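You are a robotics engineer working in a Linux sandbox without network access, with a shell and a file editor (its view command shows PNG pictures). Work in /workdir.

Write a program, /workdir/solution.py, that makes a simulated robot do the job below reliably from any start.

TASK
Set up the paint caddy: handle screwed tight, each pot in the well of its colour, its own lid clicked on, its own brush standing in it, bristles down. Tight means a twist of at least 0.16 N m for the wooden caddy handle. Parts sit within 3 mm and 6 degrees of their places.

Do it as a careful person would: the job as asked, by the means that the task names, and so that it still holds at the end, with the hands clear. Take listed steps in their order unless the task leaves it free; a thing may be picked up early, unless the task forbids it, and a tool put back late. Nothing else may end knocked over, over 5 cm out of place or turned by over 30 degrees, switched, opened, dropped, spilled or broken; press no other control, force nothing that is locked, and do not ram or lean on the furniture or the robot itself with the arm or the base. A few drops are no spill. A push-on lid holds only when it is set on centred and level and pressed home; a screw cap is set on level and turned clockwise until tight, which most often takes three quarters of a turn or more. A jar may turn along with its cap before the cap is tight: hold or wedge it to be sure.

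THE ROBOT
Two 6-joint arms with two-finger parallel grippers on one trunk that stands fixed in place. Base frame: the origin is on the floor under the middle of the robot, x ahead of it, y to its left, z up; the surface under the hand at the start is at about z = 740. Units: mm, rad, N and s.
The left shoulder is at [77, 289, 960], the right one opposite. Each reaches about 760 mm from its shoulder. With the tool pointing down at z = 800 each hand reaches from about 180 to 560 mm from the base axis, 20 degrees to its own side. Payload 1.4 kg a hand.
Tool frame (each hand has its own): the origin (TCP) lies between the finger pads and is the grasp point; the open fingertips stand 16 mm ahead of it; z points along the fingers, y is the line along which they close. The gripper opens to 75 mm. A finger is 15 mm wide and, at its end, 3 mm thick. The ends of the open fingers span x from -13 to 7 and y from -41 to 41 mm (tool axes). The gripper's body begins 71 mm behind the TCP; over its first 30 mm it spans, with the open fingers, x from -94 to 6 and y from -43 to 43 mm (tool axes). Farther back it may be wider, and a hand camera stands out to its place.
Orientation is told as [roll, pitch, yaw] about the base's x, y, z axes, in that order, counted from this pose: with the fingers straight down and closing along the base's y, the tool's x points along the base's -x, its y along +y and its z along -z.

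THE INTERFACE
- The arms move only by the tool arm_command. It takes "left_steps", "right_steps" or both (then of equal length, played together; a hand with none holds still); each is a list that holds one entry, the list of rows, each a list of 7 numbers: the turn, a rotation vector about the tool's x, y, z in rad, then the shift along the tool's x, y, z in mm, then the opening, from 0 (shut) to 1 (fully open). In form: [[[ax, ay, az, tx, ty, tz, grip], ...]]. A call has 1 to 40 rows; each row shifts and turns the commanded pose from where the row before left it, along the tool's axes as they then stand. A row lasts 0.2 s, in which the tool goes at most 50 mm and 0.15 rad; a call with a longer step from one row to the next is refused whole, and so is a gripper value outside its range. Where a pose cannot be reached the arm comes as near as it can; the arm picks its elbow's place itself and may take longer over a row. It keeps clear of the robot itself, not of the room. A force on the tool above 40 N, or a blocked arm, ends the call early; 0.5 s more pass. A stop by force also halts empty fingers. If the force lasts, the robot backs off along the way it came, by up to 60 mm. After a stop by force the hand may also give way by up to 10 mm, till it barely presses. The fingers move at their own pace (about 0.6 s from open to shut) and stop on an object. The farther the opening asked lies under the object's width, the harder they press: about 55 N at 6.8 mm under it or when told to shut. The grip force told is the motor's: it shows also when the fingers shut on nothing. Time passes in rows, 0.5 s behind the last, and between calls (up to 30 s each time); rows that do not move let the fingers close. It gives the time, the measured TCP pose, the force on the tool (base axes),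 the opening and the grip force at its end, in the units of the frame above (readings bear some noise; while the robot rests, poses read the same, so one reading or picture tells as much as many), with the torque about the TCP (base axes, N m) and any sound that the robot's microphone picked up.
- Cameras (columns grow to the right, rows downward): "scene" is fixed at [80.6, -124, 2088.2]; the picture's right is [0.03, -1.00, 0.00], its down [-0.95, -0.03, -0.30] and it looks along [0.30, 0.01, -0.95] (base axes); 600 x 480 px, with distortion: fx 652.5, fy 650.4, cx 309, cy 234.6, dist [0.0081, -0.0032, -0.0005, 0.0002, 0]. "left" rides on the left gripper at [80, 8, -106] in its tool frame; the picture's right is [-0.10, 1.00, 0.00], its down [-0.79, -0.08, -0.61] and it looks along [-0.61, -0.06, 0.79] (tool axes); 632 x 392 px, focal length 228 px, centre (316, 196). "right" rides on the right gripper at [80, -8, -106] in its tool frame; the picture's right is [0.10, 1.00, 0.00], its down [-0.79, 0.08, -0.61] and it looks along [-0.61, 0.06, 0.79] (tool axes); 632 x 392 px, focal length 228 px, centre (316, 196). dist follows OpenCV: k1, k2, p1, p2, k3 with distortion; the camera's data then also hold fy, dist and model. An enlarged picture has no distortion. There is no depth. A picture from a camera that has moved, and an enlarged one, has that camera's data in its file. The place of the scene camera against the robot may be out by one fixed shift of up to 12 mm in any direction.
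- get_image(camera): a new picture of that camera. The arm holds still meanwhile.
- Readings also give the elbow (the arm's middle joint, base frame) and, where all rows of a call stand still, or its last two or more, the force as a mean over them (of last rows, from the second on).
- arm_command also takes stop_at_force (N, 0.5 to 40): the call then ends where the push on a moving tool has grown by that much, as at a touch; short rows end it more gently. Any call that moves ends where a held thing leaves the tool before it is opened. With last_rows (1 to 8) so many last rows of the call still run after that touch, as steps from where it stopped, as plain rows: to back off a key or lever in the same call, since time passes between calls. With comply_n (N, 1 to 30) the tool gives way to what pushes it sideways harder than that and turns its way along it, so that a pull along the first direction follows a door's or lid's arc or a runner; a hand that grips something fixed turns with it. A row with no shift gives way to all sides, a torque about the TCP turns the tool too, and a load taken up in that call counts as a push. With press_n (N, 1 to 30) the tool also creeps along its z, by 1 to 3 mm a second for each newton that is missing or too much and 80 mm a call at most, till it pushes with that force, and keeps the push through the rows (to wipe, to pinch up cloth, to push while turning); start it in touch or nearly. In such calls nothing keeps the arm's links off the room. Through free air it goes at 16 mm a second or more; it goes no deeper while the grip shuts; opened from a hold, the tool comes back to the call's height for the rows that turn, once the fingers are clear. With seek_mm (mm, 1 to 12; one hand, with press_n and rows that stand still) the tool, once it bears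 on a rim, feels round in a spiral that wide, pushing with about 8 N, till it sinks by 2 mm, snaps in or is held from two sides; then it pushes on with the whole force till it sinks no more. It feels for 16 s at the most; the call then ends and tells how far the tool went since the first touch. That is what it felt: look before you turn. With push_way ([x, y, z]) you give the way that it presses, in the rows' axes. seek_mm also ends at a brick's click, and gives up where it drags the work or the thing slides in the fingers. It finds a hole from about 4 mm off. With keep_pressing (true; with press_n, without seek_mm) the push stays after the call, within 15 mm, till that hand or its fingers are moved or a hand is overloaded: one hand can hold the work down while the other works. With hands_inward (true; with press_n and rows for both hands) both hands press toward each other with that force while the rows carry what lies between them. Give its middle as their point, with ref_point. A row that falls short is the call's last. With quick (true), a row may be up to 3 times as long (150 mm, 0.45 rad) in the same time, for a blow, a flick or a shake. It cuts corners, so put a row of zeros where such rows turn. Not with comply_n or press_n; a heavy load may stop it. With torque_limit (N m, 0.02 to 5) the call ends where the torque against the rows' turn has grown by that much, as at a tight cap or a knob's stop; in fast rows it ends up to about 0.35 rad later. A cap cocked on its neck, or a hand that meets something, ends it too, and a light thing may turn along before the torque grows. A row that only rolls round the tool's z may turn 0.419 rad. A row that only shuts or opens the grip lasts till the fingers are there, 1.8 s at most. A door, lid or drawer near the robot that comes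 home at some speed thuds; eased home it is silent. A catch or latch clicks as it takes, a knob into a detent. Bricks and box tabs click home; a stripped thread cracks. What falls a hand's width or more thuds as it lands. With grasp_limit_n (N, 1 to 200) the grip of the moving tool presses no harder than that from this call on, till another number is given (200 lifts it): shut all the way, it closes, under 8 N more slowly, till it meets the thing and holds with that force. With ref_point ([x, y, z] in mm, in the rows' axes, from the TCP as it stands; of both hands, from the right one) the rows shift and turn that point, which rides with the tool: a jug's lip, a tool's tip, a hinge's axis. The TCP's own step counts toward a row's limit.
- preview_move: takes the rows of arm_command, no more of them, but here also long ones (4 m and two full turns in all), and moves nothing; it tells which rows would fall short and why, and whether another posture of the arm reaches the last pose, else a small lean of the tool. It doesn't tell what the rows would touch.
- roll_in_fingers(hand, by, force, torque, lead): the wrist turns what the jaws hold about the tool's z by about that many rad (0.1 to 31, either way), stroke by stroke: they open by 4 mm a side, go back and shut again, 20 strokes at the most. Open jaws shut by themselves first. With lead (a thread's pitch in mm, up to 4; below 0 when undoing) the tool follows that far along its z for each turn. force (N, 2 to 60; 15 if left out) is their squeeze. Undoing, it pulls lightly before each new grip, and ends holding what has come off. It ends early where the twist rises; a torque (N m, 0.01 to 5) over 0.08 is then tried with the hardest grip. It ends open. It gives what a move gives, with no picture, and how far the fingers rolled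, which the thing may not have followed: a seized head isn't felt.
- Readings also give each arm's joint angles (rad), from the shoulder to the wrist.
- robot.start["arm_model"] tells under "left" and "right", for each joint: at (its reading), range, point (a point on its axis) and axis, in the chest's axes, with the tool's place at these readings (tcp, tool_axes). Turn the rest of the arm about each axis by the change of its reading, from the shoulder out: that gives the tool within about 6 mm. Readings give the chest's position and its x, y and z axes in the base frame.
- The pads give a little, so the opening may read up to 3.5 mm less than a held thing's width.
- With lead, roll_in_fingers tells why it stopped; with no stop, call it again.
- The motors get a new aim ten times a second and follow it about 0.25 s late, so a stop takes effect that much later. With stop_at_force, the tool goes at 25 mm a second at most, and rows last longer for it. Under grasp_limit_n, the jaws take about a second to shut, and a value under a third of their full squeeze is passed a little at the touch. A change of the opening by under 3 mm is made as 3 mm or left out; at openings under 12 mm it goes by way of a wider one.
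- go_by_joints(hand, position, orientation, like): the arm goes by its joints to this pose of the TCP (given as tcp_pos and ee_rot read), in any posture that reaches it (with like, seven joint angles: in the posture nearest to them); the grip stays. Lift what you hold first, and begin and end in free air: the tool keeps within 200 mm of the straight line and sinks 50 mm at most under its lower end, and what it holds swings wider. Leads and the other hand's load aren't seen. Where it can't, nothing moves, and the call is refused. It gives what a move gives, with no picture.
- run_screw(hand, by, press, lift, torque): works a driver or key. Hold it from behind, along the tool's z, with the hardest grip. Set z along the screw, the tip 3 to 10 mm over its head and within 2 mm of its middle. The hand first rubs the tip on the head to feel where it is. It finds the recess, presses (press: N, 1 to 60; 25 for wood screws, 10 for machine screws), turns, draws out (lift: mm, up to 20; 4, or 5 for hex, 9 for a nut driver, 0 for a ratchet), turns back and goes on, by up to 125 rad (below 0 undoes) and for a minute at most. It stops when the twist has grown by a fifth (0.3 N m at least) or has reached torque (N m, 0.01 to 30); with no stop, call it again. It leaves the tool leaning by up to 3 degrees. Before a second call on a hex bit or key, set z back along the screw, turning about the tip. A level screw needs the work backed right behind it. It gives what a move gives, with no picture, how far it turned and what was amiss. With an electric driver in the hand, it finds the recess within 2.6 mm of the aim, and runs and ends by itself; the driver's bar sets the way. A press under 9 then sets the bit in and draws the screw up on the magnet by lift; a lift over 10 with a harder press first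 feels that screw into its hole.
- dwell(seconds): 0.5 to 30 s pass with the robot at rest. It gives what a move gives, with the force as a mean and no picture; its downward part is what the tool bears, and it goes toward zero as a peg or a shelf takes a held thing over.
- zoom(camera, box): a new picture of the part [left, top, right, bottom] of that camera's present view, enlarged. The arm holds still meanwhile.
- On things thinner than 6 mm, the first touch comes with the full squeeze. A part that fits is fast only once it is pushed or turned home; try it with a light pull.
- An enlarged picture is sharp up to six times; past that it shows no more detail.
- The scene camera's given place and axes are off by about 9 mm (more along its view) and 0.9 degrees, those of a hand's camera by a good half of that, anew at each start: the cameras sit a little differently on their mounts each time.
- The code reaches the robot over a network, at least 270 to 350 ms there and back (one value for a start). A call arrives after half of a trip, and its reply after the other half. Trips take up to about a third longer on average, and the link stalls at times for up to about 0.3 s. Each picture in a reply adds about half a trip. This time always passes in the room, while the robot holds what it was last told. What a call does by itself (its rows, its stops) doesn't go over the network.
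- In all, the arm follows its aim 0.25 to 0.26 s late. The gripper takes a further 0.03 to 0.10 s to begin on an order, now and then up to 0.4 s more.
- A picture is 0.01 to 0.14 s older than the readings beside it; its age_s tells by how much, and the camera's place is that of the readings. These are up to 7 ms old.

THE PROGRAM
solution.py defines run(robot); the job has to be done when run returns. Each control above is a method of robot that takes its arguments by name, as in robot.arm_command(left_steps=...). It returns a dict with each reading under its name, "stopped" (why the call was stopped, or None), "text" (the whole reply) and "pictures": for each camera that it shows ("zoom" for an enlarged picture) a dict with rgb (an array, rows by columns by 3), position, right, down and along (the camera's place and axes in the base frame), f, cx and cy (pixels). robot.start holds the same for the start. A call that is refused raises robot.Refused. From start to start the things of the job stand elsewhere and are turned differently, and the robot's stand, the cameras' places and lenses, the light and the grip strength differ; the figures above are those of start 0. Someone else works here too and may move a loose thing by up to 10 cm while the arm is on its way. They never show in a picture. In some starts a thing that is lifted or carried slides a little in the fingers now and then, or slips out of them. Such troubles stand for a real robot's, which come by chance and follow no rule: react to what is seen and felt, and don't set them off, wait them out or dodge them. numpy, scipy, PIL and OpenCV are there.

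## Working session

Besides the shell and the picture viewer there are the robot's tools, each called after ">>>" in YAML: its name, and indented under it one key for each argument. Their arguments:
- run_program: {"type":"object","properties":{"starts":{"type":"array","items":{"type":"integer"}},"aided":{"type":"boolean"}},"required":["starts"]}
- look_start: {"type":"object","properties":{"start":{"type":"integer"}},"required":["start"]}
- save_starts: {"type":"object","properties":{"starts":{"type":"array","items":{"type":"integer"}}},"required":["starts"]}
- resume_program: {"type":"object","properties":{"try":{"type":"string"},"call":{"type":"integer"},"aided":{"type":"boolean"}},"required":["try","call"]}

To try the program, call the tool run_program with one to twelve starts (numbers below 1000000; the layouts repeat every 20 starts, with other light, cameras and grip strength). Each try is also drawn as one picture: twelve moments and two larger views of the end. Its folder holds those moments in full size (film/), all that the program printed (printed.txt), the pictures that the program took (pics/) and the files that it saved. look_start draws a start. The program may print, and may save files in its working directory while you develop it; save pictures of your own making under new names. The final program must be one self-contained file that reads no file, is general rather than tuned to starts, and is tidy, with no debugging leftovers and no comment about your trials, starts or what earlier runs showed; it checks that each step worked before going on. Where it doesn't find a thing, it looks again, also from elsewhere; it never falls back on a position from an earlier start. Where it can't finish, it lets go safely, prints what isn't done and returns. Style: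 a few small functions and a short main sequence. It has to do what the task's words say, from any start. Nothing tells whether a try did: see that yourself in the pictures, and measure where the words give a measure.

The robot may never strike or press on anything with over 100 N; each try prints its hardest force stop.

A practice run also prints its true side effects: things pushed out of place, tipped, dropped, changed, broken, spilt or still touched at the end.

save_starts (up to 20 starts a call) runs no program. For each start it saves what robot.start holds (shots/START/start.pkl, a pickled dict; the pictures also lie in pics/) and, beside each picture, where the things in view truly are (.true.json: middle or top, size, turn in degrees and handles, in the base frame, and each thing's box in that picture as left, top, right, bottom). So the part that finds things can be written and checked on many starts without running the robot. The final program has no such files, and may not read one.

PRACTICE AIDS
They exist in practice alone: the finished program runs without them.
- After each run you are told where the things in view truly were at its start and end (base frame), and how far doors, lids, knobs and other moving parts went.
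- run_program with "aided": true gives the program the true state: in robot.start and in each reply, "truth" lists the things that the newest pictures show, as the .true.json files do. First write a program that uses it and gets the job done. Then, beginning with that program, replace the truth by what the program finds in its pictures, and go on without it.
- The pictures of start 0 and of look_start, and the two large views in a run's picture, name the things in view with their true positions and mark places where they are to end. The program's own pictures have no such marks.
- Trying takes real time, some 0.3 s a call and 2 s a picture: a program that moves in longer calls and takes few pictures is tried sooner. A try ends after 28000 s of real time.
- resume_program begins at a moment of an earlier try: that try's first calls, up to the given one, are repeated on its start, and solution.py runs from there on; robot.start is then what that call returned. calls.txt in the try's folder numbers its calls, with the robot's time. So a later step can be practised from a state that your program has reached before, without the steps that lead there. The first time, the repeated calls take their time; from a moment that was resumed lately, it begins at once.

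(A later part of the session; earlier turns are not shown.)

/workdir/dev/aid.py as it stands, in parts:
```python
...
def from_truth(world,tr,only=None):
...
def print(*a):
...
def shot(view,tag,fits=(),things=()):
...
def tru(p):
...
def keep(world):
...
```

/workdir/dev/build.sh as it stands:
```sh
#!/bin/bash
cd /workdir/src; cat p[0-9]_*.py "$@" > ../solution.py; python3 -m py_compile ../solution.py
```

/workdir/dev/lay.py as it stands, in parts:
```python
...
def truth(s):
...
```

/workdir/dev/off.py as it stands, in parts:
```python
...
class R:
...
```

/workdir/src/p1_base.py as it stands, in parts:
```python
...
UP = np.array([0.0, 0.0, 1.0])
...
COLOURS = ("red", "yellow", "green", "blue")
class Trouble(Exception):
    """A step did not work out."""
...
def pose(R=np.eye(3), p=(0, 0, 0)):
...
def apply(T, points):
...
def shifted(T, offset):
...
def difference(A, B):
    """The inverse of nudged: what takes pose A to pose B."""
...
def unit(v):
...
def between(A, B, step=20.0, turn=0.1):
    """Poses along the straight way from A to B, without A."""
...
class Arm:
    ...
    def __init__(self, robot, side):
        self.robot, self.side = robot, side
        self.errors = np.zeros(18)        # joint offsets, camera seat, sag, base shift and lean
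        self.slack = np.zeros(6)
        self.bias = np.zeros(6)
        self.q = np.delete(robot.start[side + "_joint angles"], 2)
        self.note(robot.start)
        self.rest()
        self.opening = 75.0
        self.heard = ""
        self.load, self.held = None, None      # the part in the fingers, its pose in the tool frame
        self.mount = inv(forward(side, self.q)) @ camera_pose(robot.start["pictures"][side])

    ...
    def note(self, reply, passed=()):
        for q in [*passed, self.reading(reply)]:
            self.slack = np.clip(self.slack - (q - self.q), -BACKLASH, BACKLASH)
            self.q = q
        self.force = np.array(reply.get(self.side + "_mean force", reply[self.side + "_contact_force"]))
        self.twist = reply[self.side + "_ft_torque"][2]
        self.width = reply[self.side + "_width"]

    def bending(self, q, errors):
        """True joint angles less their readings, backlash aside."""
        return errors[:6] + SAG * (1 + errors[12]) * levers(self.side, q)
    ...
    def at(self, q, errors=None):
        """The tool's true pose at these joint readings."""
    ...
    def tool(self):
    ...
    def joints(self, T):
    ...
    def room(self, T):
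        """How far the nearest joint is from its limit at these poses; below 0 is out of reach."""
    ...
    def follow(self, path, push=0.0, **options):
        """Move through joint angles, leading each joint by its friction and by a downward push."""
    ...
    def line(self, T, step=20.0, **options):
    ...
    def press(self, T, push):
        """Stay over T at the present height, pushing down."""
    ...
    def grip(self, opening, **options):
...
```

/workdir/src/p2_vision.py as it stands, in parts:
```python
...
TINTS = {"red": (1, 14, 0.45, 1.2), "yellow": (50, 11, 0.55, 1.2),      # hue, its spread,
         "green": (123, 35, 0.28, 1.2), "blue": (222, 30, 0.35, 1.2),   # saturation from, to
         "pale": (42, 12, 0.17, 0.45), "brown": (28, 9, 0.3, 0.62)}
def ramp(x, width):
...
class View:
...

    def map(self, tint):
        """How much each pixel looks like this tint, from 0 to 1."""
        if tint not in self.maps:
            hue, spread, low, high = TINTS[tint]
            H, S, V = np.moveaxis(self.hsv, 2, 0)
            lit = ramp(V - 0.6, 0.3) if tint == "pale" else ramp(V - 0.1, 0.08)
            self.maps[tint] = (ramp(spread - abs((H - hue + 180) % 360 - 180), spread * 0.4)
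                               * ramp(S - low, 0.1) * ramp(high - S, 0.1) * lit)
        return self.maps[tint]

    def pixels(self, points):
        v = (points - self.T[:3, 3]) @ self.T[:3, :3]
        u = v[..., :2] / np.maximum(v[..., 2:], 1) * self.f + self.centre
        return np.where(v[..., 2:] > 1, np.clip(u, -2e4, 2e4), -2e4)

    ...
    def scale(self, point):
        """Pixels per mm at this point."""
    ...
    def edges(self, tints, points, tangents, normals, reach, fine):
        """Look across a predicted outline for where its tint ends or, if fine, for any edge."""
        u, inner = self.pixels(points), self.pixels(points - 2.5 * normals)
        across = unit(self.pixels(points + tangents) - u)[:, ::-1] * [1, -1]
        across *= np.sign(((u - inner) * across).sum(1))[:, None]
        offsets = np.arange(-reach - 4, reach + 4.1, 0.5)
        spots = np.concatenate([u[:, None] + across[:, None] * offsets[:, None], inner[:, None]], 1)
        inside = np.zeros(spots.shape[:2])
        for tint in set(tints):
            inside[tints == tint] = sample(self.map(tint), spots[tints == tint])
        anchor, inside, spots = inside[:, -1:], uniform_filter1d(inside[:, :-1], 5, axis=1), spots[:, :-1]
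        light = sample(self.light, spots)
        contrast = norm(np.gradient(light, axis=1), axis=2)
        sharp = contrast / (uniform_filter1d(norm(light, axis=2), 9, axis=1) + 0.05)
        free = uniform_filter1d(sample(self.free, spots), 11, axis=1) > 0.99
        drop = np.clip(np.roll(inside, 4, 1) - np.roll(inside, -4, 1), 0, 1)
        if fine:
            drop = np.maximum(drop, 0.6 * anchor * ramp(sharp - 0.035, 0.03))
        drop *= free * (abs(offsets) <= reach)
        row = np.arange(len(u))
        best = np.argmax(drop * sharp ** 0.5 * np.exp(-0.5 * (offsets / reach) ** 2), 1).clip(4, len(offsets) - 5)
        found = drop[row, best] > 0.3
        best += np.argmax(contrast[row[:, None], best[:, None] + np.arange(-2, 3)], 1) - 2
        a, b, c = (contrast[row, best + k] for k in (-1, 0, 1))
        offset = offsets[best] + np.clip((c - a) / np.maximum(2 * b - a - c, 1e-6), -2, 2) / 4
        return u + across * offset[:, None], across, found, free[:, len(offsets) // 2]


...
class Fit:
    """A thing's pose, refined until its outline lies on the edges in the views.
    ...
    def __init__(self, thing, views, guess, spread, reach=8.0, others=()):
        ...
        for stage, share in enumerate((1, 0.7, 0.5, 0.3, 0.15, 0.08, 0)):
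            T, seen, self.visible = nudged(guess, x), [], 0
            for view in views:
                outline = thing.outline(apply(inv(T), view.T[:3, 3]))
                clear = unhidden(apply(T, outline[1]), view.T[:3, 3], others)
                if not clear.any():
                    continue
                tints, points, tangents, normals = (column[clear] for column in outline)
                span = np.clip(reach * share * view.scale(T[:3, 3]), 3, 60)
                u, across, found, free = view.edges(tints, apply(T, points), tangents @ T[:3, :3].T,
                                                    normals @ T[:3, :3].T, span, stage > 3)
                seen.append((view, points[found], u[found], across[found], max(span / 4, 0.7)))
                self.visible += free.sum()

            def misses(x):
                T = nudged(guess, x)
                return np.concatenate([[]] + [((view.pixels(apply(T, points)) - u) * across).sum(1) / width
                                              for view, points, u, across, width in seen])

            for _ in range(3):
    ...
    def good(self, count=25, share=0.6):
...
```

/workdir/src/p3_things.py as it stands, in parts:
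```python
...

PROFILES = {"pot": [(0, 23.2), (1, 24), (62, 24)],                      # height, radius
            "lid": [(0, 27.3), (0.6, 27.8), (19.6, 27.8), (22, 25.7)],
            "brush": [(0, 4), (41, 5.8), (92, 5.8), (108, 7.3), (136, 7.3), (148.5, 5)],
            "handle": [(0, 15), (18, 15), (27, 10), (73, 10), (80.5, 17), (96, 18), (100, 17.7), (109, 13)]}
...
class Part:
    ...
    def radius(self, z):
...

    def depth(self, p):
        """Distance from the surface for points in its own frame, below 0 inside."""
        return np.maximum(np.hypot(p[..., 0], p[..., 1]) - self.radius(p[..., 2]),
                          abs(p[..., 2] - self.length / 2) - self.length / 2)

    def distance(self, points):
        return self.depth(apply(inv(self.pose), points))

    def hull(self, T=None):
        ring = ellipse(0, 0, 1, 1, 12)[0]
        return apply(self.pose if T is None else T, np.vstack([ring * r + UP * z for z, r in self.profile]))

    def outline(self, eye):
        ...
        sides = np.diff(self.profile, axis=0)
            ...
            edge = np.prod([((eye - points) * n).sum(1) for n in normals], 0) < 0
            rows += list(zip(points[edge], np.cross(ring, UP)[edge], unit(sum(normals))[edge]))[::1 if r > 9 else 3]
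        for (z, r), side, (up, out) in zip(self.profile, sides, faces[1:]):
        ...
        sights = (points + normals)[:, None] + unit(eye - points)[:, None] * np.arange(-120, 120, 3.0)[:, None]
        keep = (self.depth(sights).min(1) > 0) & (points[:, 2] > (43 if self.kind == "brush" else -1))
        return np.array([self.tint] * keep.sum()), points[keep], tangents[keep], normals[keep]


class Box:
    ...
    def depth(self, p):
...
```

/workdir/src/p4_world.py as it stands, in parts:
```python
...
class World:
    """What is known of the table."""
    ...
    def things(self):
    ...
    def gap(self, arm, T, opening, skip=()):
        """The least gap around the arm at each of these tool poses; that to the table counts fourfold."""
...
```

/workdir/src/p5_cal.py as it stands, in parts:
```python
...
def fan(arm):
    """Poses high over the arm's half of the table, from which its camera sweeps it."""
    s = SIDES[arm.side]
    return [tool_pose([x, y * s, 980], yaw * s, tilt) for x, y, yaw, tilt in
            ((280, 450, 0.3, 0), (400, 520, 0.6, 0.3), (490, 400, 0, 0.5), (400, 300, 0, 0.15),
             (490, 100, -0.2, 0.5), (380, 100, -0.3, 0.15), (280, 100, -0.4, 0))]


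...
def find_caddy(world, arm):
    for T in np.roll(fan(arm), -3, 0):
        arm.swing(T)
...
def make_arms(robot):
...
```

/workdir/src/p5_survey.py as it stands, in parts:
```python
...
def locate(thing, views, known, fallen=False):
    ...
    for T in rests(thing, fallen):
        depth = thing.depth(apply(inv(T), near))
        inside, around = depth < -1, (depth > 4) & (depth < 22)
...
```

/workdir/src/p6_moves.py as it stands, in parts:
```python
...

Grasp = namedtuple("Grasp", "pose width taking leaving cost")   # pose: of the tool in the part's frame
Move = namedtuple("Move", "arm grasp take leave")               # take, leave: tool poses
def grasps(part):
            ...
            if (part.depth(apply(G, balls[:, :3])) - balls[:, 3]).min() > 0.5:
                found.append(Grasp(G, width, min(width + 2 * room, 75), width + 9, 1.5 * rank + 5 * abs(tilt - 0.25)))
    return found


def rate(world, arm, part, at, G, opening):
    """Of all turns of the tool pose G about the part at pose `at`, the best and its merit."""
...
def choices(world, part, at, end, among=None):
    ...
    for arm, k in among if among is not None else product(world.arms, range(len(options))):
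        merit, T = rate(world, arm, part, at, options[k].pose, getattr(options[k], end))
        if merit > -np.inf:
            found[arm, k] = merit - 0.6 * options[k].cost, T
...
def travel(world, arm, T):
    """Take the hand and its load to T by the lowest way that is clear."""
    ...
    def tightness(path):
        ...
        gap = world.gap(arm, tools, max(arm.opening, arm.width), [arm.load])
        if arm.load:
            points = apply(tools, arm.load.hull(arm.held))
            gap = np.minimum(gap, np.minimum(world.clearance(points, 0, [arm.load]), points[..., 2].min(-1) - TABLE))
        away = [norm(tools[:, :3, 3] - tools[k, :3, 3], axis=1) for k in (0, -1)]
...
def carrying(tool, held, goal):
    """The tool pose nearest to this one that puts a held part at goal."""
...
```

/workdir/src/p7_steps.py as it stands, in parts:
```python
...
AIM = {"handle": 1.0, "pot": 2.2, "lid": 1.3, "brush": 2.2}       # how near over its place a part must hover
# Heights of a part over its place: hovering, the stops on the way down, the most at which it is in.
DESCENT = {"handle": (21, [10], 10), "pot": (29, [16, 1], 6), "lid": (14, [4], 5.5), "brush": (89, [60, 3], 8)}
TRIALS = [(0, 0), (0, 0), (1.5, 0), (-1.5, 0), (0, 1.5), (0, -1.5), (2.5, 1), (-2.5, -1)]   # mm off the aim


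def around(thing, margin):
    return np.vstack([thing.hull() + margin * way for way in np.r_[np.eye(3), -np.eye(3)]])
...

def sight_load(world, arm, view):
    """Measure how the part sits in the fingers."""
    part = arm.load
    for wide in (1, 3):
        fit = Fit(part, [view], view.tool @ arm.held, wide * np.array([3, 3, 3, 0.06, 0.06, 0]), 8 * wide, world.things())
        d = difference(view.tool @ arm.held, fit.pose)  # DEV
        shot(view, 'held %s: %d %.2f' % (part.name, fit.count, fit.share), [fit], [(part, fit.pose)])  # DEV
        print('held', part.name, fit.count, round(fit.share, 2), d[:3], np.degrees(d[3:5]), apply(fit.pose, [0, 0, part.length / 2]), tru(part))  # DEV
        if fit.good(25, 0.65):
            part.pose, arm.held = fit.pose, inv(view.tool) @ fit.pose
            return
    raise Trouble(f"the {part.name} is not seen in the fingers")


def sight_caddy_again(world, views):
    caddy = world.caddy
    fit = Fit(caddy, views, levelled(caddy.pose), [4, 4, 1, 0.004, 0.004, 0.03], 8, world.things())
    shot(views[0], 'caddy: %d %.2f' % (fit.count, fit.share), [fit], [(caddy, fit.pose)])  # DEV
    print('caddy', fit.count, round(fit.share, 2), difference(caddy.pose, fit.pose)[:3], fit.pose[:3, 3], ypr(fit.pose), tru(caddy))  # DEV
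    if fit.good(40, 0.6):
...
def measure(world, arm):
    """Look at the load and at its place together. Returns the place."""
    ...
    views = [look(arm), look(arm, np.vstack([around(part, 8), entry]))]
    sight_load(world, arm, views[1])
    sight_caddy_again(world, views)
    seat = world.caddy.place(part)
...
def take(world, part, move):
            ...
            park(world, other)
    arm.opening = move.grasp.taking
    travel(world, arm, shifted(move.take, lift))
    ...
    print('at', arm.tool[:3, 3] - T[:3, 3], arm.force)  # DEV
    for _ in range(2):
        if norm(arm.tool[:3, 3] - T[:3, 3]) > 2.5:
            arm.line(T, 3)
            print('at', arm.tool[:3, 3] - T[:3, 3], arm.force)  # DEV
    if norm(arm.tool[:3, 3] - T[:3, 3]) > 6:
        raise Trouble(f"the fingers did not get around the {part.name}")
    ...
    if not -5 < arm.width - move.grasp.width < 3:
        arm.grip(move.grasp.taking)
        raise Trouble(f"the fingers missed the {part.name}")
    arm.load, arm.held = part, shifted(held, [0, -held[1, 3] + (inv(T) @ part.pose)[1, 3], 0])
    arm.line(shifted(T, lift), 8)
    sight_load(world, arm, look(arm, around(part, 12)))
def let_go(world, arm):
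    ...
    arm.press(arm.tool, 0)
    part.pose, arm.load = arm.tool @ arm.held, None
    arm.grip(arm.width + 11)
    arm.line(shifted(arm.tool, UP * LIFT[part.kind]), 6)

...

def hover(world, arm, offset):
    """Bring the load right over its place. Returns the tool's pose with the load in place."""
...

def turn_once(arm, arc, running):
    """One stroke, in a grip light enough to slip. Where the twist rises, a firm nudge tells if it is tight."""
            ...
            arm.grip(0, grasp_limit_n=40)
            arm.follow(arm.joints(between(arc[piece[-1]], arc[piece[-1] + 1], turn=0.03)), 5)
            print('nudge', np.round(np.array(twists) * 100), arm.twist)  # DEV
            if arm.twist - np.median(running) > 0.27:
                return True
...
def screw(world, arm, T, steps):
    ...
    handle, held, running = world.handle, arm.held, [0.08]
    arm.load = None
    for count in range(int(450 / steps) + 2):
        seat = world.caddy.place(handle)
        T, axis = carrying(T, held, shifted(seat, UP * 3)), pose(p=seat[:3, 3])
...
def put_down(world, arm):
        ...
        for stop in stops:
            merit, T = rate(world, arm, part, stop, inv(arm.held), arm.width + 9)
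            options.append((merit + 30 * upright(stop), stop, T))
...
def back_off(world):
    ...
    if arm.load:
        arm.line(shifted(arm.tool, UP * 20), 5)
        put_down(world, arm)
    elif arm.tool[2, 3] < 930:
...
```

View /workdir/dev/v.png

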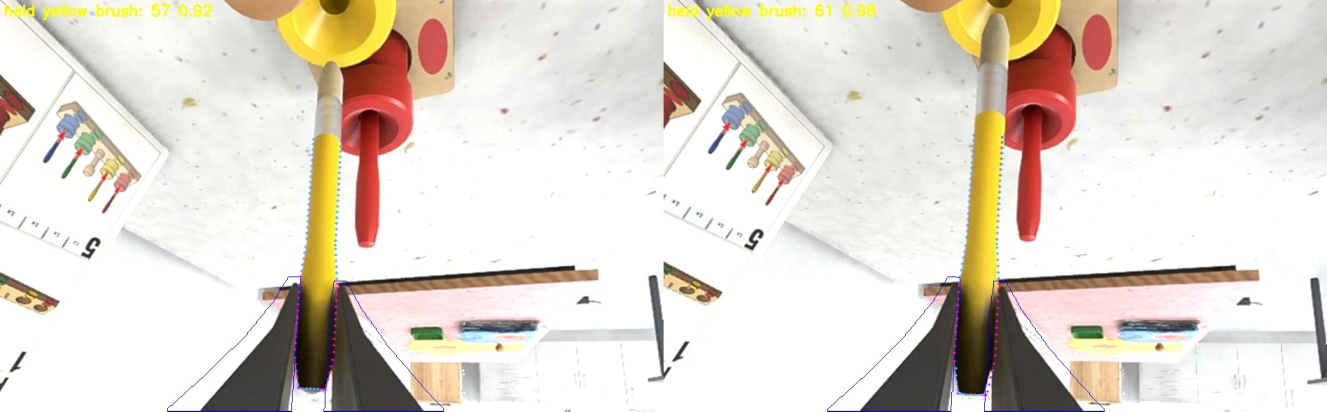

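```bash
cd /workdir; cat > dev/ed.py <<'E'
def sub(f,a,b):
    s=open('/workdir/src/'+f).read();assert s.count(a)==1,(f,a,s.count(a));open('/workdir/src/'+f,'w').write(s.replace(a,b))
def rep(f,start,end,new):
    s=open('/workdir/src/'+f).read();a=s.index(start);b=s.index(end,a+1) if end else len(s);open('/workdir/src/'+f,'w').write(s[:a]+new+s[b:])
E
python3 - <<'E'
exec(open('/workdir/dev/ed.py').read())
sub('p1_base.py','''        self.bias = np.zeros(6)
        self.q =''','''        self.bias = np.zeros(6)
        self.load = None                  # the part in the fingers
        self.held = self.gripped = None   # its pose in the tool frame: as last seen, and as it was gripped
        self.q =''')
sub('p1_base.py','''        self.load, self.held = None, None      # the part in the fingers, its pose in the tool frame
''','')
sub('p1_base.py','''        self.width = reply[self.side + "_width"]
''','''        self.width = reply[self.side + "_width"]
        if self.load:
            self.load.pose = self.tool @ self.held
''')
sub('p5_cal.py','''    if arm.load:
        arm.load.pose = view.tool @ arm.held
''','')
rep('p2_vision.py','    def map(self','    def pixels(','''    def map(self, tint):
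        """How much each pixel looks like this tint, from 0 to 1. A glossy one may be washed out."""
        if tint not in self.maps:
            hue, spread, low, high = TINTS[tint.split()[-1]]
            H, S, V = np.moveaxis(self.hsv, 2, 0)
            lit = ramp(V - 0.6, 0.3) if tint == "pale" else ramp(V - 0.1, 0.08)
            strong = (ramp(S - low, 0.1) + ramp(S - (0.15 if "glossy" in tint else low), 0.1)) / 2
            self.maps[tint] = (ramp(spread - abs((H - hue + 180) % 360 - 180), spread * 0.4)
                               * strong * ramp(high - S, 0.1) * lit)
        return self.maps[tint]

''')
sub('p2_vision.py','''                span = np.clip(reach * share * view.scale(T[:3, 3]), 3, 60)
''','''                scale = view.scale(T[:3, 3])
                span = np.clip(reach * share * scale, 3, 60)
''')
sub('p2_vision.py','max(span / 4, 0.7)))','max(span / 4, 0.7, scale / 4)))')
sub('p2_vision.py','0.6 * anchor * ramp','0.6 * np.minimum(2 * anchor, 1) * ramp')
sub('p3_things.py','''# height, radius''','''# height, radius of what is painted''')
sub('p3_things.py','''[(0, 4), (41, 5.8), (92''','''[(41.5, 5.8), (92''')
rep('p3_things.py','    def depth(self, p):\n        """Distance from the surface','    def distance(','''    def depth(self, p, foot=0):
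        """Distance from the surface for points in its own frame, below 0 inside."""
        return np.maximum(np.hypot(p[..., 0], p[..., 1]) - self.radius(p[..., 2]),
                          np.maximum(foot - p[..., 2], p[..., 2] - self.length))

    def painted(self, p):
        return self.depth(p, self.profile[0, 0])

''')
sub('p3_things.py','''        return apply(self.pose if T is None else T, np.vstack([ring * r + UP * z for z, r in self.profile]))''','''        rings = [ring * self.radius(z) + UP * z for z in np.unique([0, *self.profile[:, 0]])]
        return apply(self.pose if T is None else T, np.vstack(rings))''')
sub('p3_things.py','''        keep = (self.depth(sights).min(1) > 0) & (points[:, 2] > (43 if self.kind == "brush" else -1))
        return np.array([self.tint] * keep.sum()),''','''        keep = self.painted(sights).min(1) > 0
        tint = "glossy " + self.tint if self.tint in COLOURS else self.tint
        return np.array([tint] * keep.sum()),''')
sub('p3_things.py','[::1 if r > 9 else 3]','[::1 if r > 9 else 2]')
sub('p3_things.py','''    def distance(self, points):
        return self.depth(apply(inv(self.pose), points))

    def hull(self, T=None):
        corners''','''    painted = depth

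    def distance(self, points):
        return self.depth(apply(inv(self.pose), points))

    def hull(self, T=None):
        corners''')
sub('p5_survey.py','depth = thing.depth(apply(inv(T), near))','depth = thing.painted(apply(inv(T), near))')
sub('p5_cal.py','''            ((280, 450, 0.3, 0), (400, 520, 0.6, 0.3), (490, 400, 0, 0.5), (400, 300, 0, 0.15),
             (490, 100, -0.2, 0.5), (380, 100, -0.3, 0.15), (280, 100, -0.4, 0))]''','''            ((270, 480, -0.9, 0), (280, 450, 0.3, 0), (400, 520, 0.6, 0.3), (490, 400, 0, 0.5), (400, 300, 0, 0.15),
             (490, 100, -0.2, 0.5), (380, 100, -0.3, 0.15), (280, 100, -0.4, 0), (260, 150, -1.4, 0), (260, 130, 0.9, 0))]''')
sub('p5_cal.py','np.roll(fan(arm), -3, 0)','np.roll(fan(arm), -4, 0)')
sub('p6_moves.py','''Grasp = namedtuple("Grasp", "pose width taking leaving cost")   # pose: of the tool in the part's frame''','''Grasp = namedtuple("Grasp", "pose width room cost")             # pose: of the tool in the part's frame''')
sub('p6_moves.py','''found.append(Grasp(G, width, min(width + 2 * room, 75), width + 9, 1.5 * rank + 5 * abs(tilt - 0.25)))
    return found
''','''found.append(Grasp(G, width, room, 1.5 * rank + 5 * abs(tilt - 0.25)))
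    return found


def opening_for(part, at, width, room=4.5):
    """How far the fingers open to pass over a part at this pose and reach a grip of this width."""
    return min((2 * part.profile[:, 1].max() if abs(at[2, 2]) > 0.5 else width) + 2 * room, 75)
''')
sub('p6_moves.py','''        merit, T = rate(world, arm, part, at, options[k].pose, getattr(options[k], end))
''','''        opening = opening_for(part, at, options[k].width, options[k].room if end == "taking" else 4.5)
        merit, T = rate(world, arm, part, at, options[k].pose, opening)
''')
rep('p7_steps.py','AIM = ','def around(','''# Heights of a part over its place: hovering, the stops on the way down, the most at which it is in.
DESCENT = {"handle": (21, [10], 10), "pot": (29, [16, 1], 6), "lid": (15, [4], 5.5), "brush": (89, [60, 30, 3], 12)}
TRIALS = [(0, 0)] * 3 + [(1.5, 0), (-1.5, 0), (0, 1.5), (0, -1.5)] * 2 + [(3, 0), (-3, 0)]      # mm off the aim


''')
rep('p7_steps.py','def sight_load(','def sight_caddy_again','''def sight_load(world, arm, view):
    """Measure how the part sits in the fingers: as it was gripped, unless it has slid. Tells if it was seen."""
    part, guess, spread = arm.load, view.tool @ arm.gripped, np.array([1.5, 1.5, 1.5, 0.02, 0.02, 0])
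    fit = Fit(part, [view], guess, spread, 5, world.things())
    if not fit.good(25, 0.8) or norm(difference(guess, fit.pose)[:5] / spread[:5]) > 3:
        slid = max((Fit(part, [view], guess, wide * spread, 4 * wide, world.things()) for wide in (3, 6)),
                   key=lambda fit: fit.count)
        print('  slid?', fit.count, round(fit.share, 2), difference(guess, fit.pose)[:5] / spread[:5], slid.count, round(slid.share, 2))  # DEV
        if slid.good(1.15 * fit.count + 3, 0.65):
            fit, arm.gripped = slid, inv(view.tool) @ slid.pose
    d = difference(guess, fit.pose)  # DEV
    shot(view, 'held %s: %d %.2f' % (part.name, fit.count, fit.share), [fit], [(part, fit.pose)])  # DEV
    print('held', part.name, fit.count, round(fit.share, 2), d[:3], np.degrees(d[3:5]), apply(fit.pose, [0, 0, part.length / 2]), round(np.degrees(np.arccos(fit.pose[2, 2])), 1), tru(part))  # DEV
    if fit.good(15, 0.45):
        part.pose, arm.held = fit.pose, inv(view.tool) @ fit.pose
    return fit.good(15, 0.45)


''')
sub('p7_steps.py','''    sight_load(world, arm, views[1])
''','''    if not sight_load(world, arm, views[1]):
        raise Trouble(f"the {part.name} is not seen in the fingers")
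''')
sub('p7_steps.py','arm.opening = move.grasp.taking','arm.opening = wide = opening_for(part, part.pose, move.grasp.width, move.grasp.room)')
sub('p7_steps.py','arm.grip(move.grasp.taking)','arm.grip(wide)')
sub('p7_steps.py','''    for _ in range(2):
        if norm(arm.tool[:3, 3] - T[:3, 3]) > 2.5:
            arm.line(T, 3)
            print('at', arm.tool[:3, 3] - T[:3, 3], arm.force)  # DEV
''','''    if norm(arm.tool[:3, 3] - T[:3, 3]) > 3:
        arm.line(T, 3)
        print('at', arm.tool[:3, 3] - T[:3, 3], arm.force)  # DEV
''')
sub('p7_steps.py','''    arm.load, arm.held = part, shifted(held, [0, -held[1, 3] + (inv(T) @ part.pose)[1, 3], 0])
''','''    arm.load = part
    arm.held = arm.gripped = shifted(held, [0, (inv(T) @ part.pose - held)[1, 3], 0])
''')
sub('p7_steps.py','''    part.pose, arm.load = arm.tool @ arm.held, None
    arm.grip(arm.width + 11)
''','''    arm.load = None
    arm.grip(opening_for(part, part.pose, arm.width, 5.5))
''')
rep('p7_steps.py','def hover(','def turn_once(','''def aim_at(world, arm):
    """The tool's pose with its load in place, measured from where it is."""
    T = carrying(arm.tool, arm.held, measure(world, arm))
    if arm.room(T) < 0 or world.gap(arm, T, arm.width + 6, [arm.load]) < -2:
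        raise Trouble(f"the {arm.load.name} sits askew in the fingers")
    return T


def lower(arm, T, above, stops):
    """Lower the tool toward T by stages, no farther than it follows. Returns its height over T."""
    for start, stop in zip([above] + stops, stops):
        arm.follow(arm.joints(between(shifted(T, UP * start), shifted(T, UP * stop), 3)))
        print('down', stop, arm.tool[:3, 3] - T[:3, 3], arm.force)  # DEV
        if arm.tool[2, 3] - T[2, 3] > stop + 5:
            break
    arm.press(T, 3)
    print('press', arm.tool[:3, 3] - T[:3, 3], arm.force)  # DEV
    return arm.tool[2, 3] - T[2, 3]


def click(arm, T):
    """Press the lid home. Tells if it was heard to snap."""
    arm.grip(0, grasp_limit_n=200)
    arm.heard = ""
    for push in (10, 16, 20, 24, 28, 32):
        arm.press(T, push)
        print('click', push, arm.tool[:3, 3] - T[:3, 3], arm.force, arm.heard)  # DEV
        if "snap" in arm.heard or "click" in arm.heard:
            return True
    return False


def insert(world, arm, T):
    """Lower the load into its place, trying anew where it lands on a rim."""
    part, strays = arm.load, []
    above, stops, most = DESCENT[part.kind]
    travel(world, arm, shifted(T, UP * (above + 14)))
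    T = aim_at(world, arm)
    ahead = unit((T[:3, 3] - (T @ arm.eye)[:3, 3]) * [1, 1, 0])
    for along, aside in TRIALS:
        offset = along * ahead + aside * np.cross(UP, ahead) - np.sum(strays, 0) / (len(strays) + 1)
        top, hover = (shifted(T, offset + UP * height) for height in (above + 9, above))
        arm.follow(arm.joints(np.concatenate([between(arm.tool, top, 5), between(top, hover, 3)])))
        strays.append((arm.tool - hover)[:3, 3] * [1, 1, 0])
        print('   stray', strays[-1], offset)  # DEV
        T = aim_at(world, arm)
        offset = along * ahead + aside * np.cross(UP, ahead) - np.sum(strays, 0) / (len(strays) + 1)
        if lower(arm, shifted(T, offset), above, stops) < most and (part.kind != "lid" or click(arm, shifted(T, offset))):
            return T
    raise Trouble(f"the {part.name} does not go in")


''')
sub('p7_steps.py','rate(world, arm, part, stop, inv(arm.held), arm.width + 9)','rate(world, arm, part, stop, inv(arm.held), opening_for(part, stop, arm.width))')
sub('p7_steps.py','''            if arm.twist - np.median(running) > 0.27:''','''            if arm.twist - np.median(running) > 0.24:''')
sub('p7_steps.py','''        arm.line(shifted(arm.tool, UP * 20), 5)
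        put_down''','''        arm.line(shifted(arm.tool, UP * (20 + 60 * (arm.load.kind == "brush"))), 5)
        put_down''')
E
cat > dev/t.py <<'E'
exec(open('/workdir/dev/off.py').read())
w=World(make_arms(R(0)));from_truth(w,truth(0))
for a in w.arms: print(np.round([a.room(T) for T in fan(a)],2),[(T@a.eye)[:3,3].round() for T in fan(a)][::1][-2:], [(T@a.eye)[:3,3].round() for T in fan(a)][0])
E
python3 dev/t.py; dev/build.sh ../dev/aid.py
```

```text
[0.2 0.1 0.4 0.6 0.3 0.6 0.2 0.1 0.2 0.2] [array([ 255.,  230., 1086.]), array([ 204.,   73., 1086.])] [ 227.  548. 1086.]
[0.2 0.1 0.4 0.6 0.3 0.6 0.2 0.1 0.2 0.2] [array([ 255., -230., 1086.]), array([ 204.,  -73., 1086.])] [ 227. -548. 1086.]
```

```bash
cd /workdir; python3 - <<'E'
exec(open('/workdir/dev/ed.py').read())
sub('p7_steps.py','arc[piece[-1] + 1], turn=0.03)), 5)','arc[piece[-1] + 1], turn=0.03)), 9)')
E
dev/build.sh ../dev/aid.py; cat > dev/brief.py <<'E'
import sys,glob,re
for d in sorted(glob.glob('/workdir/runs/'+sys.argv[1]+'*')):
    print('##',d.split('/')[-1]);row=[];cur=None
    def flush():
        if cur: row.append('%s:%s'%(cur[0],cur[1]))
    for l in open(d+'/log.txt'):
        n,_,t=l.rstrip().partition(' ')
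        if t.startswith('====='):
            flush();w=t.split();cur=[n+w[1][0]+w[2][0].upper()+w[3][0]+w[5][:-2]+('' if w[7]=='None' else '^'),'']
        elif cur and t.startswith('press'): cur[1]+='p'
        elif cur and t.startswith('nudge'): cur[1]+='n'+t.split()[-1]
        elif cur and t.startswith('  slid'): cur[1]+='s'
        elif cur and t.startswith('tight way'): cur[1]+='T'+t.split()[-1]
        elif t.startswith('Setback') or t.startswith('Giving') or ('!' in t and 'snap' not in t and 'stopped' not in t): flush();cur=None;row.append('\n   '+n+' '+t[:110]+'\n')
    flush();print(' '.join(row))
E
```

```text
(no output)
```

>>> run_program:
  starts: [51,55,60,66,68,69]
  aided: true

```text
start 51: the program ran to its end; ended at 2015 s after 897 calls; force stops 0; side effects: none; picture: runs/029_start51/film.png
truly, at the start (base frame, mm): paint caddy middle [450.0, 32.0, 764.0], turned -103.0 degrees; red paint pot middle [421.0, 338.0, 771.0], turned 103.0 degrees; red chubby brush middle [426.0, -340.0, 822.0], turned -62.0 degrees; yellow paint pot middle [270.0, 314.0, 771.0], turned 16.0 degrees; yellow chubby brush middle [448.0, -380.0, 822.0], turned -62.0 degrees; green paint pot middle [585.0, 75.0, 771.0], turned -70.0 degrees; green chubby brush middle [470.0, -420.0, 822.0], turned -62.0 degrees; blue paint pot middle [559.0, 331.0, 771.0], turned 106.0 degrees; blue chubby brush middle [404.0, -299.0, 822.0], turned -62.0 degrees; wooden caddy handle middle [597.0, -190.0, 757.0], turned -75.0 degrees; red funnel lid middle [604.0, -76.0, 751.0], turned -127.0 degrees; yellow funnel lid middle [282.0, -63.0, 751.0], turned 165.0 degrees; green funnel lid middle [314.0, -187.0, 751.0], turned 106.0 degrees; blue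 funnel lid middle [309.0, 66.0, 751.0], turned 20.0 degrees; brush block middle [437.0, -360.0, 764.0], turned -62.0 degrees
truly, at the end (base frame, mm): paint caddy middle [449.0, 32.0, 764.0], turned -104.0 degrees; red paint pot middle [285.0, 298.0, 771.0], turned 86.0 degrees; red chubby brush middle [426.0, -340.0, 822.0], turned -62.0 degrees; yellow paint pot middle [470.0, 91.0, 779.0], turned 44.0 degrees; yellow chubby brush middle [448.0, -380.0, 822.0], turned -62.0 degrees; green paint pot middle [440.0, -30.0, 779.0], turned -79.0 degrees; green chubby brush middle [470.0, -420.0, 822.0], turned -62.0 degrees; blue paint pot middle [422.0, -102.0, 779.0], turned 33.0 degrees; blue chubby brush middle [404.0, -299.0, 822.0], turned -62.0 degrees; wooden caddy handle middle [455.0, 30.0, 827.0], turned -85.0 degrees; red funnel lid middle [285.0, 298.0, 803.0], turned -92.0 degrees; yellow funnel lid middle [282.0, -63.0, 751.0], turned 165.0 degrees; green funnel lid middle [314.0, -187.0, 751.0], turned 106.0 degrees; blue funnel lid middle [309.0, 66.0, 751.0], turned 20.0 degrees; brush block middle [437.0, -360.0, 764.0], turned -62.0 degrees
Setback: the yellow pot is not to be seen
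Setback: the yellow pot is not to be seen
Setback: the yellow pot is not to be seen
Setback: the right arm was stopped: stopped in row 6 (right hand): the arm was blocked; the commanded pose is now the measured one
Setback: the right arm was stopped: stopped in row 6 (right hand): the arm was blocked; the commanded pose is now the measured one
Setback: the red lid is not where it was
Setback: the red pot is not to be seen
Setback: the red pot is not to be seen
Setback: the red pot is not to be seen
Setback: the red pot is not to be seen
Not done: ['red pot', 'red lid', 'yellow lid', 'green lid', 'blue lid', 'red brush', 'yellow brush', 'green brush', 'blue brush']

start 55: the program ran to its end; ended at 2243 s after 1030 calls; force stops 0; side effects: none; picture: runs/029_start55/film.png
truly, at the start (base frame, mm): paint caddy middle [430.0, 150.0, 764.0], turned -90.0 degrees; red paint pot middle [357.0, 497.0, 771.0], turned 9.0 degrees; red chubby brush middle [531.0, -158.0, 822.0], turned -128.0 degrees; yellow paint pot middle [321.0, 203.0, 771.0], turned 174.0 degrees; yellow chubby brush middle [503.0, -195.0, 822.0], turned -128.0 degrees; green paint pot middle [440.0, 408.0, 771.0], turned -53.0 degrees; green chubby brush middle [475.0, -231.0, 822.0], turned -128.0 degrees; blue paint pot middle [528.0, 169.0, 771.0], turned -39.0 degrees; blue chubby brush middle [559.0, -122.0, 822.0], turned -128.0 degrees; wooden caddy handle middle [316.0, 93.0, 757.0], turned -129.0 degrees; red funnel lid middle [364.0, -127.0, 751.0], turned -102.0 degrees; yellow funnel lid middle [332.0, 391.0, 751.0], turned 18.0 degrees; green funnel lid middle [532.0, 34.0, 751.0], turned -23.0 degrees; blue funnel lid middle [230.0, 252.0, 751.0], turned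 -58.0 degrees; brush block middle [517.0, -176.0, 764.0], turned -128.0 degrees; leaflet middle [694.0, 172.0, 873.0], turned -93.0 degrees
truly, at the end (base frame, mm): paint caddy middle [430.0, 150.0, 764.0], turned -90.0 degrees; red paint pot middle [437.0, 287.0, 779.0], turned -28.0 degrees; red chubby brush middle [531.0, -158.0, 822.0], turned -128.0 degrees; yellow paint pot middle [437.0, 212.0, 779.0], turned -91.0 degrees; yellow chubby brush middle [503.0, -195.0, 822.0], turned -128.0 degrees; green paint pot middle [436.0, 87.0, 779.0], turned -112.0 degrees; green chubby brush middle [475.0, -231.0, 822.0], turned -128.0 degrees; blue paint pot middle [284.0, 64.0, 771.0], turned 13.0 degrees; blue chubby brush middle [559.0, -122.0, 822.0], turned -128.0 degrees; wooden caddy handle middle [436.0, 150.0, 827.0], turned -46.0 degrees; red funnel lid middle [437.0, 287.0, 811.0], turned -54.0 degrees; yellow funnel lid middle [437.0, 212.0, 811.0], turned -79.0 degrees; green funnel lid middle [436.0, 87.0, 811.0], turned -83.0 degrees; blue funnel lid middle [284.0, 64.0, 803.0], turned -53.0 degrees; brush block middle [517.0, -176.0, 764.0], turned -128.0 degrees; leaflet middle [694.0, 172.0, 873.0], turned -93.0 degrees
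Setback: the left arm was stopped: stopped in row 6 (left hand): the arm was blocked; the commanded pose is now the measured one
Setback: the blue lid is not where it was
Setback: the blue pot is not where it was
Setback: the blue pot is not where it was
Setback: the blue pot is not where it was
Setback: the blue pot is not where it was
Setback: the blue pot is not where it was
Setback: the blue pot is not where it was
Setback: the blue pot is not where it was
Setback: the blue pot is not where it was
Not done: ['blue pot', 'blue lid', 'red brush', 'yellow brush', 'green brush', 'blue brush']

start 60: the program ran to its end; ended at 2157 s after 899 calls; force stops 0; side effects: none; picture: runs/029_start60/film.png
truly, at the start (base frame, mm): paint caddy middle [535.0, -65.0, 764.0], turned -91.0 degrees; red paint pot middle [466.0, 194.0, 771.0], turned 69.0 degrees; red chubby brush middle [428.0, -357.0, 822.0], turned -58.0 degrees; yellow paint pot middle [611.0, 162.0, 771.0], turned 90.0 degrees; yellow chubby brush middle [453.0, -396.0, 822.0], turned -58.0 degrees; green paint pot middle [498.0, 281.0, 771.0], turned -71.0 degrees; green chubby brush middle [478.0, -434.0, 822.0], turned -58.0 degrees; blue paint pot middle [375.0, 276.0, 771.0], turned 108.0 degrees; blue chubby brush middle [404.0, -318.0, 822.0], turned -58.0 degrees; wooden caddy handle middle [394.0, 52.0, 757.0], turned -2.0 degrees; red funnel lid middle [668.0, -171.0, 751.0], turned 99.0 degrees; yellow funnel lid middle [348.0, 163.0, 751.0], turned 162.0 degrees; green funnel lid middle [327.0, -100.0, 751.0], turned -168.0 degrees; blue funnel lid middle [635.0, 14.0, 751.0], turned -88.0 degrees; brush block middle [441.0, -376.0, 764.0], turned -58.0 degrees
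truly, at the end (base frame, mm): paint caddy middle [535.0, -65.0, 764.0], turned -91.0 degrees; red paint pot middle [406.0, -176.0, 771.0], turned 35.0 degrees; red chubby brush middle [428.0, -357.0, 822.0], turned -58.0 degrees; yellow paint pot middle [541.0, -3.0, 779.0], turned 35.0 degrees; yellow chubby brush middle [453.0, -396.0, 822.0], turned -58.0 degrees; green paint pot middle [540.0, -127.0, 779.0], turned -48.0 degrees; green chubby brush middle [478.0, -434.0, 822.0], turned -58.0 degrees; blue paint pot middle [538.0, -203.0, 779.0], turned 71.0 degrees; blue chubby brush middle [404.0, -318.0, 822.0], turned -58.0 degrees; wooden caddy handle middle [541.0, -65.0, 827.0], turned -102.0 degrees; red funnel lid middle [406.0, -176.0, 803.0], turned 73.0 degrees; yellow funnel lid middle [348.0, 163.0, 751.0], turned 162.0 degrees; green funnel lid middle [327.0, -100.0, 751.0], turned -168.0 degrees; blue funnel lid middle [408.0, -37.0, 751.0], turned -107.0 degrees; brush block middle [441.0, -376.0, 764.0], turned -58.0 degrees
Setback: the right arm was stopped: stopped in row 6 (right hand): the arm was blocked; the commanded pose is now the measured one
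Setback: the red lid is not where it was
Setback: the red pot is not where it was
Setback: the red pot is not where it was
Setback: the red pot is not where it was
Setback: the red pot is not where it was
Setback: the red pot is not where it was
Setback: the red pot is not where it was
Setback: the red pot is not where it was
Setback: the red pot is not where it was
Not done: ['red pot', 'red lid', 'yellow lid', 'green lid', 'blue lid', 'red brush', 'yellow brush', 'green brush', 'blue brush']

start 66: the program ran to its end; ended at 2238 s after 976 calls; force stops 0; side effects: none; picture: runs/029_start66/film.png
truly, at the start (base frame, mm): paint caddy middle [667.0, -200.0, 764.0], turned 93.0 degrees; red paint pot middle [392.0, 344.0, 771.0], turned 156.0 degrees; red chubby brush middle [455.0, -326.0, 822.0], turned -89.0 degrees; yellow paint pot middle [571.0, 241.0, 771.0], turned 22.0 degrees; yellow chubby brush middle [456.0, -372.0, 822.0], turned -89.0 degrees; green paint pot middle [608.0, 334.0, 771.0], turned -9.0 degrees; green chubby brush middle [457.0, -418.0, 822.0], turned -89.0 degrees; blue paint pot middle [543.0, 19.0, 771.0], turned 149.0 degrees; blue chubby brush middle [455.0, -280.0, 822.0], turned -89.0 degrees; wooden caddy handle middle [329.0, -241.0, 757.0], turned 123.0 degrees; red funnel lid middle [674.0, 129.0, 751.0], turned 85.0 degrees; yellow funnel lid middle [501.0, -84.0, 751.0], turned 98.0 degrees; green funnel lid middle [544.0, -178.0, 751.0], turned -41.0 degrees; blue funnel lid middle [380.0, 32.0, 751.0], turned 8.0 degrees; brush block middle [456.0, -349.0, 764.0], turned -89.0 degrees
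truly, at the end (base frame, mm): paint caddy middle [665.0, -200.0, 764.0], turned 93.0 degrees; red paint pot middle [324.0, -85.0, 771.0], turned 101.0 degrees; red chubby brush middle [455.0, -326.0, 822.0], turned -89.0 degrees; yellow paint pot middle [662.0, -262.0, 779.0], turned -12.0 degrees; yellow chubby brush middle [456.0, -372.0, 822.0], turned -89.0 degrees; green paint pot middle [657.0, -139.0, 779.0], turned -173.0 degrees; green chubby brush middle [457.0, -418.0, 822.0], turned -89.0 degrees; blue paint pot middle [652.0, -64.0, 779.0], turned 115.0 degrees; blue chubby brush middle [455.0, -280.0, 822.0], turned -89.0 degrees; wooden caddy handle middle [659.0, -201.0, 827.0], turned -75.0 degrees; red funnel lid middle [324.0, -85.0, 803.0], turned 45.0 degrees; yellow funnel lid middle [501.0, -84.0, 751.0], turned 98.0 degrees; green funnel lid middle [544.0, -178.0, 751.0], turned -41.0 degrees; blue funnel lid middle [380.0, 32.0, 751.0], turned 8.0 degrees; brush block middle [456.0, -349.0, 764.0], turned -89.0 degrees
Setback: the right arm was stopped: stopped in row 6 (right hand): the arm was blocked; the commanded pose is now the measured one
Setback: the right arm was stopped: stopped in row 6 (right hand): the arm was blocked; the commanded pose is now the measured one
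Setback: the red lid is not where it was
Setback: the red pot is not where it was
Setback: the red pot is not where it was
Setback: the red pot is not where it was
Setback: the red pot is not where it was
Setback: the red pot is not where it was
Setback: the red pot is not where it was
Setback: the red pot is not where it was
Not done: ['red pot', 'red lid', 'yellow lid', 'green lid', 'blue lid', 'red brush', 'yellow brush', 'green brush', 'blue brush']

start 68: the program ran to its end; ended at 1792 s after 744 calls; force stops 0; side effects: none; picture: runs/029_start68/film.png
truly, at the start (base frame, mm): paint caddy middle [560.0, -290.0, 764.0], turned -91.0 degrees; red paint pot middle [309.0, 279.0, 771.0], turned 3.0 degrees; red chubby brush middle [460.0, -292.0, 822.0], turned -90.0 degrees; yellow paint pot middle [553.0, 188.0, 771.0], turned -124.0 degrees; yellow chubby brush middle [460.0, -338.0, 822.0], turned -90.0 degrees; green paint pot middle [637.0, 220.0, 771.0], turned -46.0 degrees; green chubby brush middle [460.0, -384.0, 822.0], turned -90.0 degrees; blue paint pot middle [512.0, 378.0, 771.0], turned 95.0 degrees; blue chubby brush middle [460.0, -246.0, 822.0], turned -90.0 degrees; wooden caddy handle middle [275.0, -122.0, 757.0], turned -98.0 degrees; red funnel lid middle [397.0, 109.0, 751.0], turned 151.0 degrees; yellow funnel lid middle [496.0, 85.0, 751.0], turned -169.0 degrees; green funnel lid middle [280.0, 42.0, 751.0], turned -127.0 degrees; blue funnel lid middle [496.0, -2.0, 751.0], turned -20.0 degrees; brush block middle [460.0, -315.0, 764.0], turned -90.0 degrees
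truly, at the end (base frame, mm): paint caddy middle [561.0, -290.0, 764.0], turned -91.0 degrees; red paint pot middle [309.0, 279.0, 771.0], turned 3.0 degrees; red chubby brush middle [460.0, -292.0, 822.0], turned -90.0 degrees; yellow paint pot middle [553.0, 188.0, 771.0], turned -124.0 degrees; yellow chubby brush middle [460.0, -338.0, 822.0], turned -90.0 degrees; green paint pot middle [637.0, 220.0, 771.0], turned -46.0 degrees; green chubby brush middle [460.0, -384.0, 822.0], turned -90.0 degrees; blue paint pot middle [512.0, 378.0, 771.0], turned 95.0 degrees; blue chubby brush middle [460.0, -246.0, 822.0], turned -90.0 degrees; wooden caddy handle middle [567.0, -290.0, 827.0], turned -78.0 degrees; red funnel lid middle [397.0, 109.0, 751.0], turned 151.0 degrees; yellow funnel lid middle [496.0, 85.0, 751.0], turned -169.0 degrees; green funnel lid middle [280.0, 42.0, 751.0], turned -127.0 degrees; blue funnel lid middle [496.0, -2.0, 751.0], turned -20.0 degrees; brush block middle [460.0, -315.0, 764.0], turned -90.0 degrees
Setback: the red pot is not to be seen
Setback: the red pot is not to be seen
Setback: the red pot is not to be seen
Setback: the red pot is not to be seen
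Setback: the red pot is not to be seen
Setback: the red pot is not to be seen
Setback: the red pot is not to be seen
Setback: the red pot is not to be seen
Setback: the red pot is not to be seen
Setback: the red pot is not to be seen
Not done: ['red pot', 'yellow pot', 'green pot', 'blue pot', 'red lid', 'yellow lid', 'green lid', 'blue lid', 'red brush', 'yellow brush', 'green brush', 'blue brush']

start 69: the program ran to its end; ended at 1971 s after 877 calls; force stops 0; side effects: none; picture: runs/029_start69/film.png
truly, at the start (base frame, mm): paint caddy middle [485.0, 33.0, 764.0], turned -77.0 degrees; red paint pot middle [418.0, 415.0, 771.0], turned -170.0 degrees; red chubby brush middle [663.0, -209.0, 822.0], turned -83.0 degrees; yellow paint pot middle [420.0, 270.0, 771.0], turned -57.0 degrees; yellow chubby brush middle [669.0, -255.0, 822.0], turned -83.0 degrees; green paint pot middle [659.0, 25.0, 771.0], turned 113.0 degrees; green chubby brush middle [674.0, -301.0, 822.0], turned -83.0 degrees; blue paint pot middle [598.0, 411.0, 771.0], turned -49.0 degrees; blue chubby brush middle [658.0, -164.0, 822.0], turned -83.0 degrees; wooden caddy handle middle [488.0, -211.0, 757.0], turned -165.0 degrees; red funnel lid middle [328.0, -190.0, 751.0], turned 65.0 degrees; yellow funnel lid middle [572.0, 270.0, 751.0], turned -67.0 degrees; green funnel lid middle [378.0, -303.0, 751.0], turned -86.0 degrees; blue funnel lid middle [323.0, 288.0, 751.0], turned 41.0 degrees; brush block middle [666.0, -232.0, 764.0], turned -83.0 degrees
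truly, at the end (base frame, mm): paint caddy middle [486.0, 32.0, 764.0], turned -78.0 degrees; red paint pot middle [463.0, 167.0, 779.0], turned 172.0 degrees; red chubby brush middle [663.0, -209.0, 822.0], turned -83.0 degrees; yellow paint pot middle [312.0, -147.0, 771.0], turned -131.0 degrees; yellow chubby brush middle [669.0, -255.0, 822.0], turned -83.0 degrees; green paint pot middle [505.0, -26.0, 779.0], turned -174.0 degrees; green chubby brush middle [674.0, -301.0, 822.0], turned -83.0 degrees; blue paint pot middle [521.0, -100.0, 779.0], turned -109.0 degrees; blue chubby brush middle [658.0, -164.0, 822.0], turned -83.0 degrees; wooden caddy handle middle [492.0, 34.0, 827.0], turned -138.0 degrees; red funnel lid middle [463.0, 167.0, 811.0], turned 108.0 degrees; yellow funnel lid middle [312.0, -147.0, 803.0], turned -127.0 degrees; green funnel lid middle [378.0, -303.0, 751.0], turned -86.0 degrees; blue funnel lid middle [323.0, 288.0, 751.0], turned 41.0 degrees
Setback: the right arm was stopped: stopped in row 8 (right hand): the held thing left the tool; the commanded pose is now the measured one
Setback: the brown handle is not where it was
Setback: the fingers did not get around the brown handle
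Setback: the left arm was stopped: stopped in row 8 (left hand): the held thing left the tool; the commanded pose is now the measured one
Setback: the left arm was stopped: stopped in row 19 (left hand): the held thing left the tool; the commanded pose is now the measured one
Setback: the left arm was stopped: stopped in row 3 (left hand): the arm was blocked; the commanded pose is now the measured one
Setback: the yellow lid is not where it was
Setback: the yellow pot is not to be seen
Setback: the yellow pot is not to be seen
Setback: the yellow pot is not to be seen
Not done: ['yellow pot', 'yellow lid', 'green lid', 'blue lid', 'red brush', 'yellow brush', 'green brush', 'blue brush']
```

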